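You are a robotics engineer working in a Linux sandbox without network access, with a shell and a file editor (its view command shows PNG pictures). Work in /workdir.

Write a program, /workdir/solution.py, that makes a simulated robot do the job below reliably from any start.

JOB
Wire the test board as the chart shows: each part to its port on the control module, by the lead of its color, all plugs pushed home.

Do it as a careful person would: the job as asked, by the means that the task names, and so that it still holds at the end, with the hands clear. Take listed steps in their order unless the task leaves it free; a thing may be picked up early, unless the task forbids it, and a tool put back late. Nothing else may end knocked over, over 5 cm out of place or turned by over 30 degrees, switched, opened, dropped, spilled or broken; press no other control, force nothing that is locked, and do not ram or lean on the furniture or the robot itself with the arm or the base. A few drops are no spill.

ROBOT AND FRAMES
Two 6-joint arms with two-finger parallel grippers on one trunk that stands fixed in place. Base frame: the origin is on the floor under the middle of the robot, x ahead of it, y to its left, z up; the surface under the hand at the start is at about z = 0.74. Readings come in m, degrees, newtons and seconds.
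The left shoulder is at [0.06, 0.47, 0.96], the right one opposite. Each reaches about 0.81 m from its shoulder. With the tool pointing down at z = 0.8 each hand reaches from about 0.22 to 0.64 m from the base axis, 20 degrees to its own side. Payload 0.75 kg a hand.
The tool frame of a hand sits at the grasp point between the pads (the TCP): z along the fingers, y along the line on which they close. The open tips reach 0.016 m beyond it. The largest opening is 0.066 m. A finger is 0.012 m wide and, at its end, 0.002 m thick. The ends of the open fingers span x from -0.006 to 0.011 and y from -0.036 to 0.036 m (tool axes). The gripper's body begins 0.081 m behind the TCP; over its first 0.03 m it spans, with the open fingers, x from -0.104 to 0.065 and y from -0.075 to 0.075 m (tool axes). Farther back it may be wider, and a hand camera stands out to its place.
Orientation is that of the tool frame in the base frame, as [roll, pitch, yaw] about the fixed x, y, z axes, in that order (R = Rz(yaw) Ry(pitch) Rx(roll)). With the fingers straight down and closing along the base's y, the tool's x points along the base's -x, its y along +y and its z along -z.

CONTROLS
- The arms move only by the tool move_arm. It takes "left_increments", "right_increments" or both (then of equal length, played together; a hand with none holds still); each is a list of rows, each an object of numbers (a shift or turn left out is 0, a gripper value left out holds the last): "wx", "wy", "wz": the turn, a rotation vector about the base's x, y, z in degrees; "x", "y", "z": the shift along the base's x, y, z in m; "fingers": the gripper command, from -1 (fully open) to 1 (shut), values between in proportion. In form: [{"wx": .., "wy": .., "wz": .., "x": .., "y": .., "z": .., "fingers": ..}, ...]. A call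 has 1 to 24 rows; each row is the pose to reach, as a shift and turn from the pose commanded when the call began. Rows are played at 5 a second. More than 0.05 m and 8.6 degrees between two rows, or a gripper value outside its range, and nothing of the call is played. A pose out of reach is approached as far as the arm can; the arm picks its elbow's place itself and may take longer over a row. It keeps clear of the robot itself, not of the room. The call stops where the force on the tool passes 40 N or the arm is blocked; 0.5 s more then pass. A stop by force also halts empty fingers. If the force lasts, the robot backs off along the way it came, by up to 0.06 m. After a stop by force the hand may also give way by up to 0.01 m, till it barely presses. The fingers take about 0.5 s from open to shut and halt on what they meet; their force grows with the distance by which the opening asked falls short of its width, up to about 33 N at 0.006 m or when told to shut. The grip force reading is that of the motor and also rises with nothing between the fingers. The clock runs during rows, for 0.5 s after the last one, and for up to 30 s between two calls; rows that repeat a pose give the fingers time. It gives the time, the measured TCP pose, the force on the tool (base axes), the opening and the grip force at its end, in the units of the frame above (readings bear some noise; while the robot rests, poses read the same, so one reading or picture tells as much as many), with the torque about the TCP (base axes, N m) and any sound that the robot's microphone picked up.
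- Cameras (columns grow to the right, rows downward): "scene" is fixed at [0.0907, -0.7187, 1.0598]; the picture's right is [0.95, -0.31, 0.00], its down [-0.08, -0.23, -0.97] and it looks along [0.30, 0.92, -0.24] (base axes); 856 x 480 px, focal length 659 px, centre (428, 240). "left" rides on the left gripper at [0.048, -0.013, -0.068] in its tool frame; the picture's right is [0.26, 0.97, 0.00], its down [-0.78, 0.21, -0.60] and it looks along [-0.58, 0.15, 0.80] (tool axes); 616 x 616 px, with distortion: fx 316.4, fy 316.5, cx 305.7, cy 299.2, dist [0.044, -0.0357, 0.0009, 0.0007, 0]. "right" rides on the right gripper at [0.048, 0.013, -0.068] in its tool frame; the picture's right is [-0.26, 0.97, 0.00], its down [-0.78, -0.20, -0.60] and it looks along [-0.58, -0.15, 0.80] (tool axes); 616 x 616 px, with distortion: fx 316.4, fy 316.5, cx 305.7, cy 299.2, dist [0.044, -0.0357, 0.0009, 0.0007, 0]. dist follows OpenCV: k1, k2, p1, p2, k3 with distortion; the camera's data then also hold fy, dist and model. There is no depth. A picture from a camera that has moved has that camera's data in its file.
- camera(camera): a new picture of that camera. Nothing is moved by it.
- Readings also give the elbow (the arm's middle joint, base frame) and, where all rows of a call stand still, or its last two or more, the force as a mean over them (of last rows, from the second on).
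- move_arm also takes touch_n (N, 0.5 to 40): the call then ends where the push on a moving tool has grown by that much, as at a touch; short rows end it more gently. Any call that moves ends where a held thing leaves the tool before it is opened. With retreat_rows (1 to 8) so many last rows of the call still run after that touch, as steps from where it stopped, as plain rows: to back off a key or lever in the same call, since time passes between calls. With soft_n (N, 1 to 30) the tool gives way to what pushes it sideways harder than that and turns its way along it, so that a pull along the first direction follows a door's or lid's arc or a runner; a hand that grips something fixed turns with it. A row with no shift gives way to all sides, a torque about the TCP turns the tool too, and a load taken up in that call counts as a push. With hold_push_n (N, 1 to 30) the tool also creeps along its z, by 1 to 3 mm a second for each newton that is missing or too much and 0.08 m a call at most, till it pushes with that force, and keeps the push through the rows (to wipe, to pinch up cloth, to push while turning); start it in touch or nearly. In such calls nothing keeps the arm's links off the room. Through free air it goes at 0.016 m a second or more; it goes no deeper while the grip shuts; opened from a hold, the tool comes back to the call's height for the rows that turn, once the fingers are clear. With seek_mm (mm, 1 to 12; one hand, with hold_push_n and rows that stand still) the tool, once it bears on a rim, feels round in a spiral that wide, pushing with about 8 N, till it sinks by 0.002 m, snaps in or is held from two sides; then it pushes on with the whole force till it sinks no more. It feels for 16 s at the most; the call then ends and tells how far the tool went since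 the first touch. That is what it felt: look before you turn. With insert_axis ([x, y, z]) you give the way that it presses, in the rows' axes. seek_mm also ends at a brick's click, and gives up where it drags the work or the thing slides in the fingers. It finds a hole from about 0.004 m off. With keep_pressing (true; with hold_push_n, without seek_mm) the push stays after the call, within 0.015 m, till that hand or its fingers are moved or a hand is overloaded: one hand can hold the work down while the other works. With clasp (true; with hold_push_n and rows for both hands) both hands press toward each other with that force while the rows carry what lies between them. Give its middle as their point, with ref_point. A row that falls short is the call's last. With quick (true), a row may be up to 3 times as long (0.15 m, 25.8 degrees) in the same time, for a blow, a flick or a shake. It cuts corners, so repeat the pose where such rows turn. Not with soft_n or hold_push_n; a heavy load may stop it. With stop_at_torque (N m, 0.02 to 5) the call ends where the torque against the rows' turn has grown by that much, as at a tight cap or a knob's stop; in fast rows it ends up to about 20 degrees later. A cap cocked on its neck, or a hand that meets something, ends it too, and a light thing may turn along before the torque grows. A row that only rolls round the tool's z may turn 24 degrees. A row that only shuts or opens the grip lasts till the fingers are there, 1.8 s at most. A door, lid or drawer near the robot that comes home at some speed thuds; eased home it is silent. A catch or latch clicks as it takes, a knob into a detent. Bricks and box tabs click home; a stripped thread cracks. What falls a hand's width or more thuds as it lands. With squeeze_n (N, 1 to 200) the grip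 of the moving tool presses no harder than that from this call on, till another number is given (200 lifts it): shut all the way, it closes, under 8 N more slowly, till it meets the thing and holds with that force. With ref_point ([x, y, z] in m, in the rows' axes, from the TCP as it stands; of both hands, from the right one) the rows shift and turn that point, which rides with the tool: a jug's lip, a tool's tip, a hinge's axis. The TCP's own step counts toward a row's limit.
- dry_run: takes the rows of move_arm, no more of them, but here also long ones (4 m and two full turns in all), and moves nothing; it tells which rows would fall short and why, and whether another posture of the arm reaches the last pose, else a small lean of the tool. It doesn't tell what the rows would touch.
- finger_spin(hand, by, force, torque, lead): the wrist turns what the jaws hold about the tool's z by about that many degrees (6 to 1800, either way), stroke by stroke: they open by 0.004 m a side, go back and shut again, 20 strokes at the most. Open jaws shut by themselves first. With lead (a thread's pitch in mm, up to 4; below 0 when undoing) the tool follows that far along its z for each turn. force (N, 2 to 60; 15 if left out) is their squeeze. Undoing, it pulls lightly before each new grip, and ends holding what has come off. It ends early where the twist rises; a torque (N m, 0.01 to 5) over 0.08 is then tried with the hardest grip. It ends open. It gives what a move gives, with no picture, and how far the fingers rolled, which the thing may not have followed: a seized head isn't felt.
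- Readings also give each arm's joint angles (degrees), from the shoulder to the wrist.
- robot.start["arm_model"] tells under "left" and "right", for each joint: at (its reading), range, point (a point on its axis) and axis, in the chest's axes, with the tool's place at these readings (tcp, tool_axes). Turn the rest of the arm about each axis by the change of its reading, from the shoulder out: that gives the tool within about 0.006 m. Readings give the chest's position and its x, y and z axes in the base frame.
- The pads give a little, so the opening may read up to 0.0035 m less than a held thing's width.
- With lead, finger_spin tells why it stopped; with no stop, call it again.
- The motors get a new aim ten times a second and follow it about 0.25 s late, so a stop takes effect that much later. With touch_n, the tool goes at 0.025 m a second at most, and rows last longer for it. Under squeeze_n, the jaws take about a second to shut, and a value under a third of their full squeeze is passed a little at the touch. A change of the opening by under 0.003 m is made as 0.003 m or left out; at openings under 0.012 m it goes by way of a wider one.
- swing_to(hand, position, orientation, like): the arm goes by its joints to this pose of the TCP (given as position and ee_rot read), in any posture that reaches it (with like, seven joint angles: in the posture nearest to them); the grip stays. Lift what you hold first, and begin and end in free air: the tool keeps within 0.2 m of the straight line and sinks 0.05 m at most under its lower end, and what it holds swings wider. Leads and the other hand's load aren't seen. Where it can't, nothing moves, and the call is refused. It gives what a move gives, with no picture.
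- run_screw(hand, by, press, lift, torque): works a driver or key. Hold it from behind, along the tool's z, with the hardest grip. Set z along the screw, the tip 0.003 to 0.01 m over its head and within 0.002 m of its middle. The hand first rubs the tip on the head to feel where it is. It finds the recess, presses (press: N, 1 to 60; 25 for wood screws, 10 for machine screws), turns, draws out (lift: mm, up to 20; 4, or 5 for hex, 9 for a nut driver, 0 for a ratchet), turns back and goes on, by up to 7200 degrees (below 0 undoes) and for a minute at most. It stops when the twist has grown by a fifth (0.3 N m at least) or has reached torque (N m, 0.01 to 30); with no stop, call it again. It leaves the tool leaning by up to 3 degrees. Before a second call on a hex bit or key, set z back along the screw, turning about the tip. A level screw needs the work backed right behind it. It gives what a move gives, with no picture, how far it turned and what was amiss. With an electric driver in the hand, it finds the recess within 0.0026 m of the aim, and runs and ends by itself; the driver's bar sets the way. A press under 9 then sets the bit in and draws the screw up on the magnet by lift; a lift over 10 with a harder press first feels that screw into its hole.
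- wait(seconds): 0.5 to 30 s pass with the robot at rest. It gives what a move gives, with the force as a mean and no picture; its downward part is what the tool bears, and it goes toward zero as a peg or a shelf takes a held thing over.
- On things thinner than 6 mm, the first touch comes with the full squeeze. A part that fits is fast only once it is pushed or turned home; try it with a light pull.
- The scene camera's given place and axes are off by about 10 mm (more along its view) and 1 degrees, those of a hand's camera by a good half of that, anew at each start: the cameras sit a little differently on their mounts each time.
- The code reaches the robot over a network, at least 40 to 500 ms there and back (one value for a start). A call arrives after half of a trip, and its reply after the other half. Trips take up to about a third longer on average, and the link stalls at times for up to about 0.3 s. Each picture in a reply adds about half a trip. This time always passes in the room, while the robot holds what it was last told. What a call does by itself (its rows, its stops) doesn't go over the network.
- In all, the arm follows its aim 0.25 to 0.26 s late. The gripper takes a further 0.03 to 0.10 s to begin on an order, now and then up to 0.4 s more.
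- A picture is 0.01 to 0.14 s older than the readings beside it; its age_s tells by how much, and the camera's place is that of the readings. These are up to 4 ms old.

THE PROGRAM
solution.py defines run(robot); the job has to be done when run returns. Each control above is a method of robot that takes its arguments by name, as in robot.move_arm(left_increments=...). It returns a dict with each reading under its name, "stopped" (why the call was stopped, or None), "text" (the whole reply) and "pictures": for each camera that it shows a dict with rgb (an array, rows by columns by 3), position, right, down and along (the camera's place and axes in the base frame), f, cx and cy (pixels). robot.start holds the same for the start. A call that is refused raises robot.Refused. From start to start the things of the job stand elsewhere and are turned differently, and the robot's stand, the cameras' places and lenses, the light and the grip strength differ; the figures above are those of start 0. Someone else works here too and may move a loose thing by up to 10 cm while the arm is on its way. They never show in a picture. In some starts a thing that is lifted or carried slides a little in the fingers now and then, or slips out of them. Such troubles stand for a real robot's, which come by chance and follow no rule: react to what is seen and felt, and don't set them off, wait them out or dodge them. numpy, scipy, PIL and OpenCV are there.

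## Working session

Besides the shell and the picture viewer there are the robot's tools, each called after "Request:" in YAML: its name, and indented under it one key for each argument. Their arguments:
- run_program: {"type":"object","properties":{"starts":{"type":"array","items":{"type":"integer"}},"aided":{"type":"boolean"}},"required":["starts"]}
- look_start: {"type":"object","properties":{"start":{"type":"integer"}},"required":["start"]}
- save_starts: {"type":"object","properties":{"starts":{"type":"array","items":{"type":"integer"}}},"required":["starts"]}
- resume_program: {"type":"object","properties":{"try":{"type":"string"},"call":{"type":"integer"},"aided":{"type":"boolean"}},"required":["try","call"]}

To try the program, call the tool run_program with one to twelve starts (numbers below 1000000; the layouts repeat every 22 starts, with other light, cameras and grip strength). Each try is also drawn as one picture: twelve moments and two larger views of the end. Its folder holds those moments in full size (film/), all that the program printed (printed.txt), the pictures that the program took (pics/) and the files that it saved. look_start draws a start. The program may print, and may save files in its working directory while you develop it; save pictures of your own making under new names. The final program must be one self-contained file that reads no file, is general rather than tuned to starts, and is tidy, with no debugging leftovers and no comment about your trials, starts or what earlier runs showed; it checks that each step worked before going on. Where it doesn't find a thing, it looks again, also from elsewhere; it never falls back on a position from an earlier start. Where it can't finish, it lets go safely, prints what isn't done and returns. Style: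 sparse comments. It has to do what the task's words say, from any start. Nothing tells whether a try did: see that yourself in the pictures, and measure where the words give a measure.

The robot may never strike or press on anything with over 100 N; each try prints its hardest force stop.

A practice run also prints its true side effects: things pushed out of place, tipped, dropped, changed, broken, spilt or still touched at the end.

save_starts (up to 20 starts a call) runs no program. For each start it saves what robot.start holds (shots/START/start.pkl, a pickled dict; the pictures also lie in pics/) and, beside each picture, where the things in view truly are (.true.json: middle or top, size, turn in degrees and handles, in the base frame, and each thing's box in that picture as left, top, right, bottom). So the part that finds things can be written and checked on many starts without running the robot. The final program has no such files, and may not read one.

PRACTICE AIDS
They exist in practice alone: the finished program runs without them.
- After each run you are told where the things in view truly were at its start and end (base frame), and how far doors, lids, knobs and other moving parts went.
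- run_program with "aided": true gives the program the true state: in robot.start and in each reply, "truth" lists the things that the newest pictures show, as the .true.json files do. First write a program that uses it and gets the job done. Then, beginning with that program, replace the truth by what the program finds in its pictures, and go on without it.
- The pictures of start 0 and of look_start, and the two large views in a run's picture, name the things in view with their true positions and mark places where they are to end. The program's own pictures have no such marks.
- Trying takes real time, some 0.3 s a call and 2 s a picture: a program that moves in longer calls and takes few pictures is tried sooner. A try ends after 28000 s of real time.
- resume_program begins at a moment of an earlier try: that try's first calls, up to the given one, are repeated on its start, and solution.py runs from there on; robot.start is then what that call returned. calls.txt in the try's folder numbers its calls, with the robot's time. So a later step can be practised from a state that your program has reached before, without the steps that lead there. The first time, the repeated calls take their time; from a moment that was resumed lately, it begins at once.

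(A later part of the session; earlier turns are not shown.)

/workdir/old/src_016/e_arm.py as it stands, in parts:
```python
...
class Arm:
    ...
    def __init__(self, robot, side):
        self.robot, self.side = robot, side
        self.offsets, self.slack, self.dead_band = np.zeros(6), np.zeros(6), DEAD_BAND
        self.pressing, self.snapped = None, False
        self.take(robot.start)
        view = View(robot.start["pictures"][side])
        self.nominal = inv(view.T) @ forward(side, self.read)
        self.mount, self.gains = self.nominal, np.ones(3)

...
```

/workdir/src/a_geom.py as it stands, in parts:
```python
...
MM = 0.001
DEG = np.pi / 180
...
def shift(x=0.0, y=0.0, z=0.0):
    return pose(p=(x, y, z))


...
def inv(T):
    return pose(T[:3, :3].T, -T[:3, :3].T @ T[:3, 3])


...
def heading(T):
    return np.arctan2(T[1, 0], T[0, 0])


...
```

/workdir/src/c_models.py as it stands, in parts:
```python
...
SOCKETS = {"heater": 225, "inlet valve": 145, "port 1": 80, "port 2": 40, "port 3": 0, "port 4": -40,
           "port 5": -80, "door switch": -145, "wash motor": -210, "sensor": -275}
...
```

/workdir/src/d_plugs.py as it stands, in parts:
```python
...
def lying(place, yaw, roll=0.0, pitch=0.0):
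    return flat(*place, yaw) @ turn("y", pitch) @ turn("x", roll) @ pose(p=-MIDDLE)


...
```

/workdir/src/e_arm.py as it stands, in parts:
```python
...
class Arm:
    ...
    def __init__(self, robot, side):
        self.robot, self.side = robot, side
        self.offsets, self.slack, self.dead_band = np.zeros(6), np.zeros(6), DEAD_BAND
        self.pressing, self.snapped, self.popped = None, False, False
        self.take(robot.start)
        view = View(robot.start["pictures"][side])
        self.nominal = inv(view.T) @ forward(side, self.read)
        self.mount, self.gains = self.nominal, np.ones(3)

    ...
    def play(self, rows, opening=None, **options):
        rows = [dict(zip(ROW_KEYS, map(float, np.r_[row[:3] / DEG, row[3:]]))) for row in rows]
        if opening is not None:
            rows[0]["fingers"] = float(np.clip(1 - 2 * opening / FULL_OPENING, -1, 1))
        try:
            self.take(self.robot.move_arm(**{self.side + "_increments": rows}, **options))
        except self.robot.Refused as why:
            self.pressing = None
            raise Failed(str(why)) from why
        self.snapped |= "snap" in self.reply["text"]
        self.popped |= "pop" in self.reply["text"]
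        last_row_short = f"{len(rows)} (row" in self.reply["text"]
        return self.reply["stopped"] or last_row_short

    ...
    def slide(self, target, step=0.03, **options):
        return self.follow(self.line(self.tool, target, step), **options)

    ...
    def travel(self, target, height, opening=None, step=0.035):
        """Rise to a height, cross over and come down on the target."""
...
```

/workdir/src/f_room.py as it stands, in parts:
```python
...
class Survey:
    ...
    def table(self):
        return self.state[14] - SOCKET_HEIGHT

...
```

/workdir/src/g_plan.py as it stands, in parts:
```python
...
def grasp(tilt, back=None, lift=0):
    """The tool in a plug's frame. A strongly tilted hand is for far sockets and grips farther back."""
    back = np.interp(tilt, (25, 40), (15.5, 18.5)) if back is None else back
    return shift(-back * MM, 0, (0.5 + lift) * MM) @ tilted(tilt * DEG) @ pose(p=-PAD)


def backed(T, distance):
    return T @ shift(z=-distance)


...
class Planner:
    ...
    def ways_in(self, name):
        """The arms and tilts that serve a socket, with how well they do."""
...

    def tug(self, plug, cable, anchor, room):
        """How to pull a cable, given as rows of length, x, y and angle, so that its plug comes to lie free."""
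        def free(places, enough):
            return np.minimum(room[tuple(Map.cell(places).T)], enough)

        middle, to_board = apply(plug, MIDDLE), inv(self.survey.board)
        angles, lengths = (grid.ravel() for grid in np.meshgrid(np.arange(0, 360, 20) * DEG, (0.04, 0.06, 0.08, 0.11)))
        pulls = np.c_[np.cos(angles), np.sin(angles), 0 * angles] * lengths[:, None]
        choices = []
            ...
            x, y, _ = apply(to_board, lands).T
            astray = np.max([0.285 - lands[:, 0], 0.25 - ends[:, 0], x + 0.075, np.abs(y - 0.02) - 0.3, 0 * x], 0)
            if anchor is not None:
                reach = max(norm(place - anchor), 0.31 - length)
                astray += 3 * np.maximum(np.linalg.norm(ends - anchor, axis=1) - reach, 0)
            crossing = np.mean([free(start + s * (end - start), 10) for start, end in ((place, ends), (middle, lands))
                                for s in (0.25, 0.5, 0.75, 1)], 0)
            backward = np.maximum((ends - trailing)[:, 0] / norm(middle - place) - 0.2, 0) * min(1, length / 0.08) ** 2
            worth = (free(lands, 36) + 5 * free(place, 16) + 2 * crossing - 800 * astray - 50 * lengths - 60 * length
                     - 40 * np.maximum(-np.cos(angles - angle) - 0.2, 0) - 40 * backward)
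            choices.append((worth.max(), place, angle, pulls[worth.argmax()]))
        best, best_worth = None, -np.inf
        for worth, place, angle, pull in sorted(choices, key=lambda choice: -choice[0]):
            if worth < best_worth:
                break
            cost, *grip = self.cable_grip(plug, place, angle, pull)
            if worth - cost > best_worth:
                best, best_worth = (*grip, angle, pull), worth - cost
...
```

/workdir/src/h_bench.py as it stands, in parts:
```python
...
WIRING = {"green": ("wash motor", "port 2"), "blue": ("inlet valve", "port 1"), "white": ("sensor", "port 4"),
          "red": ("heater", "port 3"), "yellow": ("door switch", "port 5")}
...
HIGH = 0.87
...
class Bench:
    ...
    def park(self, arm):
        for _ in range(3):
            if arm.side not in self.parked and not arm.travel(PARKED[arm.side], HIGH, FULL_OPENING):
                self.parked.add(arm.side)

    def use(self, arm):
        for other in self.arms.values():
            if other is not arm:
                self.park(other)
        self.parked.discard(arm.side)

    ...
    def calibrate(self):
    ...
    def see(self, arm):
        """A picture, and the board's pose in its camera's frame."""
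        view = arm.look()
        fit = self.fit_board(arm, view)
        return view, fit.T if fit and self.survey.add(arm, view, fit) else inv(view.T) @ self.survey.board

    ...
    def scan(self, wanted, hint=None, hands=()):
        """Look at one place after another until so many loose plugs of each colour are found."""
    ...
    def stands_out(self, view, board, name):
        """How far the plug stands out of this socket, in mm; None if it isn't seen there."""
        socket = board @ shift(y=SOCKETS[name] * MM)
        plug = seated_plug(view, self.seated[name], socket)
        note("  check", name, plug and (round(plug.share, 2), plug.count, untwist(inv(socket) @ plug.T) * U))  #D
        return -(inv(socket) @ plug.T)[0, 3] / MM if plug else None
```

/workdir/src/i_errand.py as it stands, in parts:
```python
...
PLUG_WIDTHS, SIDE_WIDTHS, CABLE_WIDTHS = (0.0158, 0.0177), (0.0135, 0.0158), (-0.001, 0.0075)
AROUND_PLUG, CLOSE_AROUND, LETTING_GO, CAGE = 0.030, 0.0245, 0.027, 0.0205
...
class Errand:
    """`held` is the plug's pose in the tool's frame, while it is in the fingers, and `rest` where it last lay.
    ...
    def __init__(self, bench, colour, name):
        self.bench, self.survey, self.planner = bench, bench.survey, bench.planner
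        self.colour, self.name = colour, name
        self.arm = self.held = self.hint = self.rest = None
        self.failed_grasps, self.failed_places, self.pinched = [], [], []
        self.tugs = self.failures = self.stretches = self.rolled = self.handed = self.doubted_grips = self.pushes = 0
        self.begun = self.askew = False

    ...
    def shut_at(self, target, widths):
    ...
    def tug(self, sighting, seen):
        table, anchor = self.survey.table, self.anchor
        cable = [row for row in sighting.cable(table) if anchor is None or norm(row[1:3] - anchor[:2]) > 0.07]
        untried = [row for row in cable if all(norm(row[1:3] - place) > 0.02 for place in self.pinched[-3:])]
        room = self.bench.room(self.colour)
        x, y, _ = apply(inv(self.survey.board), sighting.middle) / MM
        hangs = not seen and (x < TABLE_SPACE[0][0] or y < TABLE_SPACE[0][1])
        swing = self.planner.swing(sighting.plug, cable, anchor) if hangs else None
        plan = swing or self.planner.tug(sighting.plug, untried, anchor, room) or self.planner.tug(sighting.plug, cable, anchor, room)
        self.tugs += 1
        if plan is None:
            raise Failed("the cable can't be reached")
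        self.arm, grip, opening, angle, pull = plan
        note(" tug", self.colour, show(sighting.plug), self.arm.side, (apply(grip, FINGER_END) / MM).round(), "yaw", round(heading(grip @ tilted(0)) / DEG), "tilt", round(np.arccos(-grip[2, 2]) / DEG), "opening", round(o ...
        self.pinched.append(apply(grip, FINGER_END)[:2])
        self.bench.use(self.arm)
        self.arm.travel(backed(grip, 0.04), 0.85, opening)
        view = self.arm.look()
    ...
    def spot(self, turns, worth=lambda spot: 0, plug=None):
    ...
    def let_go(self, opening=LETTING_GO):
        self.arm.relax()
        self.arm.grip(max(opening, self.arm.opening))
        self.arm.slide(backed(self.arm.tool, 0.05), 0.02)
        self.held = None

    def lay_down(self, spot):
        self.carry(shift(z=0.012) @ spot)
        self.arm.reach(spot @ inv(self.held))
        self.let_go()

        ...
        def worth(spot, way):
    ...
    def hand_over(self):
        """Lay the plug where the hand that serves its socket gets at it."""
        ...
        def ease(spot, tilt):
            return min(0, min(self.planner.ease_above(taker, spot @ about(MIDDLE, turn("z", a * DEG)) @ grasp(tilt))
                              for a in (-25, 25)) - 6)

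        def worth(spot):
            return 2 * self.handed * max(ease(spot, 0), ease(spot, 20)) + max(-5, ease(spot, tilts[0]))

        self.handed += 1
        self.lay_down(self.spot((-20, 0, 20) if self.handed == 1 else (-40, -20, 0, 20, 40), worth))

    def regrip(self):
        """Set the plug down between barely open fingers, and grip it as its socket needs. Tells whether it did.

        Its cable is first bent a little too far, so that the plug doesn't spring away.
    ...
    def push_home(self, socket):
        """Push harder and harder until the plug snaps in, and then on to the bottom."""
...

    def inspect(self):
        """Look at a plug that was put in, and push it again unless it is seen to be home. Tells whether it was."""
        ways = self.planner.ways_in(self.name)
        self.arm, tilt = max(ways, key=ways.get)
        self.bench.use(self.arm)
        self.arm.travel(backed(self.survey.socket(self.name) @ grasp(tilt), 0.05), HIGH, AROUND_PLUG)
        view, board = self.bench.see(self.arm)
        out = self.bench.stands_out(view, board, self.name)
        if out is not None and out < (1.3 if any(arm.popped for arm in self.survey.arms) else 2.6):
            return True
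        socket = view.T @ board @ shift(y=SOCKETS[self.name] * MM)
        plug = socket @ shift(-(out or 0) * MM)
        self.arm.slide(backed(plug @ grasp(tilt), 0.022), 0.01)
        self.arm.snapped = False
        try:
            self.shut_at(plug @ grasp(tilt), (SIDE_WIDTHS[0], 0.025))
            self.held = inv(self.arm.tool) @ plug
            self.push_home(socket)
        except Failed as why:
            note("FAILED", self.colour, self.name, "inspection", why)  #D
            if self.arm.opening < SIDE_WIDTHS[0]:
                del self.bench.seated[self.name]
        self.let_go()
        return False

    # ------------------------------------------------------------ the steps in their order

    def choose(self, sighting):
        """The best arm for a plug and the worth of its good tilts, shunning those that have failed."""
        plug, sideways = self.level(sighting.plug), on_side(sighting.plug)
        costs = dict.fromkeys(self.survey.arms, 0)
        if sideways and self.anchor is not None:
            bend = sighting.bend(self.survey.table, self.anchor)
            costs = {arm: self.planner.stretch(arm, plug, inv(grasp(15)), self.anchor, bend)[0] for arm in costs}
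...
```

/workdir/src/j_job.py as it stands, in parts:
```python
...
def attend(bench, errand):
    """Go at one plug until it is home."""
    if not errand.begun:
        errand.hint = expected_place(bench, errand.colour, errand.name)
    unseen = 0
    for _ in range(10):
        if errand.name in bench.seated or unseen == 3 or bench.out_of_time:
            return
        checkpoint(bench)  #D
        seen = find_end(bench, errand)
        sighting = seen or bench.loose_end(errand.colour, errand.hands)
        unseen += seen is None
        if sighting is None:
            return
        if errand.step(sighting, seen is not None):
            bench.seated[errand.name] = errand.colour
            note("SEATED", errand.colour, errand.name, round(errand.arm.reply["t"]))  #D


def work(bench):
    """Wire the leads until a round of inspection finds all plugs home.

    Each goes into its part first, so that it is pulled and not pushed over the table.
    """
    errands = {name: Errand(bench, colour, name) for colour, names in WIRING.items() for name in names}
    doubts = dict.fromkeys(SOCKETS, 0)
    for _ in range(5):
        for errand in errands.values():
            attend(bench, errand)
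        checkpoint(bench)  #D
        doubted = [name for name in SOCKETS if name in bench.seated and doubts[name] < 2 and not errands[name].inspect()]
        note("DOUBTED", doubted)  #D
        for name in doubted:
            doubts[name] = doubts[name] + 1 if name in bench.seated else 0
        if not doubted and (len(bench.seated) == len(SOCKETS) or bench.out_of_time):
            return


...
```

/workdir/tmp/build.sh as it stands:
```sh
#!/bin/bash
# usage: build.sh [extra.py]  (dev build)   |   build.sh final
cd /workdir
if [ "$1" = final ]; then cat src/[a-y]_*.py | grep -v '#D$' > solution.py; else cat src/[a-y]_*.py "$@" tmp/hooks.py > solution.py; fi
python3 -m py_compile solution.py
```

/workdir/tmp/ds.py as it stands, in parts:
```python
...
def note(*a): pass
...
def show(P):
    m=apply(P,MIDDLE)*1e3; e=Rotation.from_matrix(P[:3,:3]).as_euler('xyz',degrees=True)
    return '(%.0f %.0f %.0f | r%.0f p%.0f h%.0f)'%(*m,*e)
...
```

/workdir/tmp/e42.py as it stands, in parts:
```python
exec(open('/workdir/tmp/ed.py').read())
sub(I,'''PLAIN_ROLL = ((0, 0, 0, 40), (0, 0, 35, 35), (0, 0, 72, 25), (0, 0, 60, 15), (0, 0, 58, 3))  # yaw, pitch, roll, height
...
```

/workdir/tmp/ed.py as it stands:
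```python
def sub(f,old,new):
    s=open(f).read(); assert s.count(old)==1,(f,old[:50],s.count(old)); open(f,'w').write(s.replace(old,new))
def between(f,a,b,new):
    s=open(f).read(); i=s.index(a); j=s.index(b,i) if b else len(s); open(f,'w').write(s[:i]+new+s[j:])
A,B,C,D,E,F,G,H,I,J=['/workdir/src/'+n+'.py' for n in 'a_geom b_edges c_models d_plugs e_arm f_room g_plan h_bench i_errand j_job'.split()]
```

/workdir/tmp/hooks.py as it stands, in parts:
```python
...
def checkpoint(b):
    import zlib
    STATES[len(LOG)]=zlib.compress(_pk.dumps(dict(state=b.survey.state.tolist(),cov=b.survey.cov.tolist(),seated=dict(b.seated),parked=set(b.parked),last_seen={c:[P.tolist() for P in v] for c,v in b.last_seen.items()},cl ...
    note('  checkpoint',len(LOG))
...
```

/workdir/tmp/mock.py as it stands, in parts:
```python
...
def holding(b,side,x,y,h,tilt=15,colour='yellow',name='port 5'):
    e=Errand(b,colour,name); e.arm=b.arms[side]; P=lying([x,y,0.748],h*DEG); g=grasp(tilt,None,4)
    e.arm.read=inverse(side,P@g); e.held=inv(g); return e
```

```bash
cd /workdir && cat > tmp/e43.py <<'E'
exec(open('/workdir/tmp/ed.py').read())
between(I,'    def inspect(self):','    # ------------------------------------------------------------ the steps','''    def inspect(self):
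        """Look at a plug that was put in, and push it again unless it is seen to be home. Tells whether it pushed."""
        ways = self.planner.ways_in(self.name)
        self.arm, tilt = max(ways, key=ways.get)
        self.bench.use(self.arm)
        self.arm.travel(backed(self.survey.socket(self.name) @ grasp(tilt), 0.05), HIGH, AROUND_PLUG)
        view, board = self.bench.see(self.arm)
        out = self.bench.stands_out(view, board, self.name)
        self.home = out is not None and out < (1.8 if self.pushes else 1.0)
        if self.home or self.pushes == 2:
            return False
        socket = view.T @ board @ shift(y=SOCKETS[self.name] * MM)
        plug = socket @ shift(-(out or 0) * MM)
        self.arm.slide(backed(plug @ grasp(tilt), 0.022), 0.01)
        self.arm.snapped = False
        self.pushes += 1
        try:
            self.shut_at(plug @ grasp(tilt), (SIDE_WIDTHS[0], 0.025))
            self.held = inv(self.arm.tool) @ plug
            self.push_home(socket)
        except Failed as why:
            note("FAILED", self.colour, self.name, "inspection", why)  #D
            if self.arm.opening < SIDE_WIDTHS[0]:
                del self.bench.seated[self.name]
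                self.pushes = 0
        self.let_go()
        return True

''')
sub(I,'self.begun = self.askew = False','self.begun = self.askew = self.home = False')
sub(E,'self.pressing, self.snapped, self.popped = None, False, False','self.pressing, self.snapped = None, False')
sub(E,'''        self.popped |= "pop" in self.reply["text"]\n''','')
between(J,'def work(bench):',None,'''def work(bench, errands):
    """Wire the leads until a round of inspection finds all plugs home."""
    for _ in range(5):
        for errand in errands:
            attend(bench, errand)
        checkpoint(bench)  #D
        put_in = sorted((errand for errand in errands if errand.name in bench.seated), key=lambda errand: -SOCKETS[errand.name])
        pushed = [errand.name for errand in put_in if errand.inspect()]
        note("DOUBTED", pushed)  #D
        if not pushed and (len(put_in) == len(errands) or bench.out_of_time):
            return


def run(robot):
    bench = Bench(robot)
    # Each lead goes into its part first, so that it is pulled and not pushed over the table.
    errands = [Errand(bench, colour, name) for colour, names in WIRING.items() for name in names]
    try:
        bench.calibrate()
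        bench.last_seen = {colour: [sighting.middle[:2] for sighting in found]
                           for colour, found in bench.scan(dict.fromkeys(WIRING, 2)).items()}
        work(bench, errands)
    except (Failed, robot.Refused) as why:
        print("Stopped:", why)
    for arm in bench.arms.values():
        with contextlib.suppress(Failed):
            bench.park(arm)
    missing = [f"{errand.colour} to {errand.name}" for errand in errands if not errand.home]
    print("Not done: " + ", ".join(missing) if missing else "All ten plugs are home.")
''')
sub(I,'''        def worth(spot):
            return 2 * self.handed * max(ease(spot, 0), ease(spot, 20)) + max(-5, ease(spot, tilts[0]))

        self.handed += 1
        self.lay_down(self.spot((-20, 0, 20) if self.handed == 1 else (-40, -20, 0, 20, 40), worth))
''','''        def worth(spot):
            backward = max(0, abs(heading(spot)) - 100 * DEG)
            return (2 * self.handed * max(ease(spot, 0), ease(spot, 20)) + max(-5, ease(spot, tilts[0]))
                    - 4 * (self.handed - 1) * backward)

        self.handed += 1
        farthest = 20 * min(self.handed, 5)
        self.lay_down(self.spot(np.linspace(-farthest, farthest, 3 if self.handed == 1 else 5), worth))
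''')
sub(G,'''    def tug(self, plug, cable, anchor, room):''','''    def tug(self, plug, cable, anchor, room, shortest):''')
sub(G,'''crossing - 800 * astray - 50 * lengths - 60 * length
                     - 40 * np.maximum(-np.cos(angles - angle) - 0.2, 0) - 40 * backward)''','''crossing - 800 * astray - 50 * lengths - 60 * length
                     - 40 * np.maximum(-np.cos(angles - angle) - 0.2, 0) - 40 * backward - 15 * (lengths < shortest))''')
sub(I,'''        plan = swing or self.planner.tug(sighting.plug, untried, anchor, room) or self.planner.tug(sighting.plug, cable, anchor, room)
''','''        shortest = min(0.075, 0.03 + 0.0125 * self.tugs)
        plan = (swing or self.planner.tug(sighting.plug, untried, anchor, room, shortest)
                or self.planner.tug(sighting.plug, cable, anchor, room, shortest))
''')
E
python3 tmp/e43.py; grep -n "SOCKETS" src/c_models.py | head -3; cat src/f_room.py; cat tmp/mock.py
```

```text
39:SOCKETS = {"heater": 225, "inlet valve": 145, "port 1": 80, "port 2": 40, "port 3": 0, "port 4": -40,
46:                           for y in SOCKETS.values() if abs(y) > MODULE]) * MM
58:    for i, y in enumerate(SOCKETS.values()):

# ---------------------------------------------------------------- where the board and the arms truly are

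class Survey:
    """Kalman filter over the joint offsets of both arms and the board's place and heading."""

    def __init__(self, arms):
        self.arms = arms
        self.state = np.r_[np.zeros(12), 0.5, 0.1, TABLE + SOCKET_HEIGHT, 0]
        joints = np.array([0.8, 1, 1.2, 3.5, 2.5, 3.5]) * DEG
        self.cov = np.diag(np.r_[joints, joints, 0.3, 0.3, 0.005, 10 * DEG] ** 2)

    @property
    def board(self):
        return flat(*self.state[12:])

    @property
    def table(self):
        return self.state[14] - SOCKET_HEIGHT

    def socket(self, name):
        return self.board @ shift(y=SOCKETS[name] * MM)

    def add(self, arm, view, fit):
        """Learn from a fit of the board, unless it contradicts what is known."""
        mine = np.arange(6) + 6 * self.arms.index(arm)
        cov = self.cov.copy()
        cov[mine, mine] += (0.08 * DEG) ** 2
        noise = (np.linalg.inv(fit.info + np.diag([10.0] * 3 + [100.0] * 3))
                 + np.diag([0.35 * DEG] * 3 + [1.2 * MM] * 3) ** 2)

        def miss(x):
            seen = arm.mount @ inv(forward(arm.side, arm.read + x[mine])) @ flat(*x[12:])
            return untwist(inv(fit.T @ fit.to_pivot) @ seen @ fit.to_pivot)

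        x = self.state
        for _ in range(3):
            e = miss(x)
            H = np.array([miss(x + 1e-6 * d) - e for d in np.eye(len(x))]).T / 1e-6
            surprise = e + H @ (self.state - x)
            S = H @ cov @ H.T + noise
            gain = cov @ H.T @ np.linalg.inv(S)
            x = self.state - gain @ surprise
        if surprise @ np.linalg.solve(S, surprise) > 60:
            return False
        self.state, self.cov = x, cov - gain @ H @ cov
        for i, each in enumerate(self.arms):
            each.offsets = x[6 * i:6 * i + 6]
        view.T = arm.tool @ inv(arm.mount)
        return True

    def fit_board(self, arm, view, taken=(), radius=12):
        """The board's fit near where it is expected; None if too little of it is seen."""
        prior, image, model = inv(view.T) @ self.board, board_image(view), board_model(taken)
        start = slide_edges(view, slopes(view, image), model(prior), prior, radius, 3)
        loose = radius / 12
        fit = Fit(view, image, model, prior, loose * np.array([0.8 * DEG] * 3 + [3 * MM] * 3), (6, 4, 3, 2), 1.0,
                  start, apply(inv(prior), arm.mount[:3, 3]))
        return fit if fit.share > 0.55 and fit.count > 50 else None


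def white_gains(view, fit):
    """Colour gains that make the board's labels a neutral 200."""
    X = np.array([[x, y + s, PLATE_TOP] for y in SOCKETS.values() if abs(y) > MODULE
                  for x in range(-24, -5, 2) for s in range(-25, 26, 2)]) * MM
    u = view.pixels(apply(fit.T, X))
    colours = nearest(view.rgb, u[view.sees(u) & ~behind(inv(fit.T)[:3, 3], X, BOARD_BODIES)])
    if len(colours) < 60:
        return None
    grey = colours.mean(1)
    return 200 / np.median(colours[grey >= np.percentile(grey, 55)], 0)
import sys,pickle,time; sys.path.insert(0,'/workdir')
import numpy as np, solution as S
from solution import *
class R:
    start=pickle.load(open('/workdir/shots/0/start.pkl','rb')); Refused=Exception
def bench(bx=0.55,by=0.12):
    b=Bench(R()); b.survey.state[12:14]=bx,by; return b
def holding(b,side,x,y,h,tilt=15,colour='yellow',name='port 5'):
    e=Errand(b,colour,name); e.arm=b.arms[side]; P=lying([x,y,0.748],h*DEG); g=grasp(tilt,None,4)
    e.arm.read=inverse(side,P@g); e.held=inv(g); return e
```

```bash
cd /workdir && cat > tmp/e44.py <<'E'
exec(open('/workdir/tmp/ed.py').read())
sub(I,'min(0.075, 0.03 + 0.0125 * self.tugs)','min(0.075, 0.025 + 0.01 * self.tugs)')
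sub(J,'''            bench.seated[errand.name] = errand.colour
''','''            bench.seated[errand.name], errand.home = errand.colour, True
''')
E
python3 tmp/e44.py; tmp/build.sh; cat > tmp/m5.py <<'E'
exec(open('/workdir/tmp/mock.py').read())
b=bench(0.50,0.12); b.seated['door switch']='yellow'
for x,y,h in ((0.205,0.111,-161),(0.312,0.147,162),(0.30,0.2,80)):
    e=holding(b,'left',x,y,h,30); e.rest=lying([x,y,.745],h*DEG)
    e.lay_down=lambda spot: print('   ',e.handed,show(spot))
    print(x,y,h)
    for k in range(4):
        t=time.time(); e.hand_over(); print('      t',round(time.time()-t,1))
E
python3 tmp/m5.py
```

```text
0.205 0.111 -161
    1 (285 55 748 | r0 p0 h-141)
      t 0.2
    2 (285 55 748 | r0 p0 h-121)
      t 0.4
    3 (285 55 748 | r0 p0 h-101)
      t 0.3
    4 (300 55 748 | r0 p0 h-81)
      t 0.3
0.312 0.147 162
    1 (315 145 748 | r0 p0 h-178)
      t 0.2
    2 (315 145 748 | r0 p0 h-158)
      t 2.6
    3 (315 145 748 | r0 p0 h-138)
      t 3.1
    4 (315 145 748 | r0 p0 h-118)
      t 1.8
0.3 0.2 80
    1 (300 205 748 | r0 p0 h80)
      t 0.1
    2 (300 205 748 | r0 p0 h80)
      t 0.2
    3 (300 205 748 | r0 p0 h80)
      t 0.2
    4 (300 205 748 | r0 p0 h80)
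      t 0.2
```

```bash
cd /workdir && grep "^board" runs/030_start4/trace.txt | cut -c1-60; sed -i 's/bench(0.50,0.12)/bench(0.55,0.12)/' tmp/m5.py; python3 tmp/m5.py
```

```text
board [491.8  68.1 772.3  -0.2] [-0.7  0.5  0.3 -0.1 -0.6 -0
0.205 0.111 -161
    1 (305 85 748 | r0 p0 h-141)
      t 0.3
    2 (290 55 748 | r0 p0 h-121)
      t 0.2
    3 (305 55 748 | r0 p0 h-101)
      t 0.2
    4 (290 55 748 | r0 p0 h-121)
      t 0.7
0.312 0.147 162
    1 (320 190 748 | r0 p0 h-178)
      t 0.4
    2 (320 160 748 | r0 p0 h-158)
      t 2.0
    3 (305 145 748 | r0 p0 h-138)
      t 3.1
    4 (305 145 748 | r0 p0 h-118)
      t 2.5
0.3 0.2 80
    1 (320 190 748 | r0 p0 h80)
      t 0.2
    2 (320 190 748 | r0 p0 h80)
      t 0.3
    3 (320 190 748 | r0 p0 h80)
      t 0.3
    4 (320 190 748 | r0 p0 h80)
      t 0.3
```

```bash
cd /workdir && sed -i 's/bench(0.55,0.12)/bench(0.492,0.068)/' tmp/m5.py; python3 tmp/m5.py
```

```text
0.205 0.111 -161
    1 (277 18 748 | r0 p0 h-161)
      t 1.2
    2 (277 18 748 | r0 p0 h-121)
      t 2.0
    3 (277 33 748 | r0 p0 h-101)
      t 4.3
    4 (337 -12 748 | r0 p0 h-81)
      t 2.5
0.312 0.147 162
    1 (277 33 748 | r0 p0 h-178)
      t 2.2
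    2 (292 18 748 | r0 p0 h-158)
      t 4.8
    3 (292 18 748 | r0 p0 h-168)
      t 4.9
    4 (292 18 748 | r0 p0 h-118)
      t 4.7
0.3 0.2 80
    1 (337 63 748 | r0 p0 h60)
      t 1.7
    2 (322 63 748 | r0 p0 h60)
      t 2.6
    3 (337 48 748 | r0 p0 h50)
      t 2.2
    4 (337 -27 748 | r0 p0 h-0)
      t 1.8
```

```bash
cd /workdir && mkdir -p old/src_031 && cp src/* old/src_031/ && tmp/build.sh
```

```text
(no output)
```

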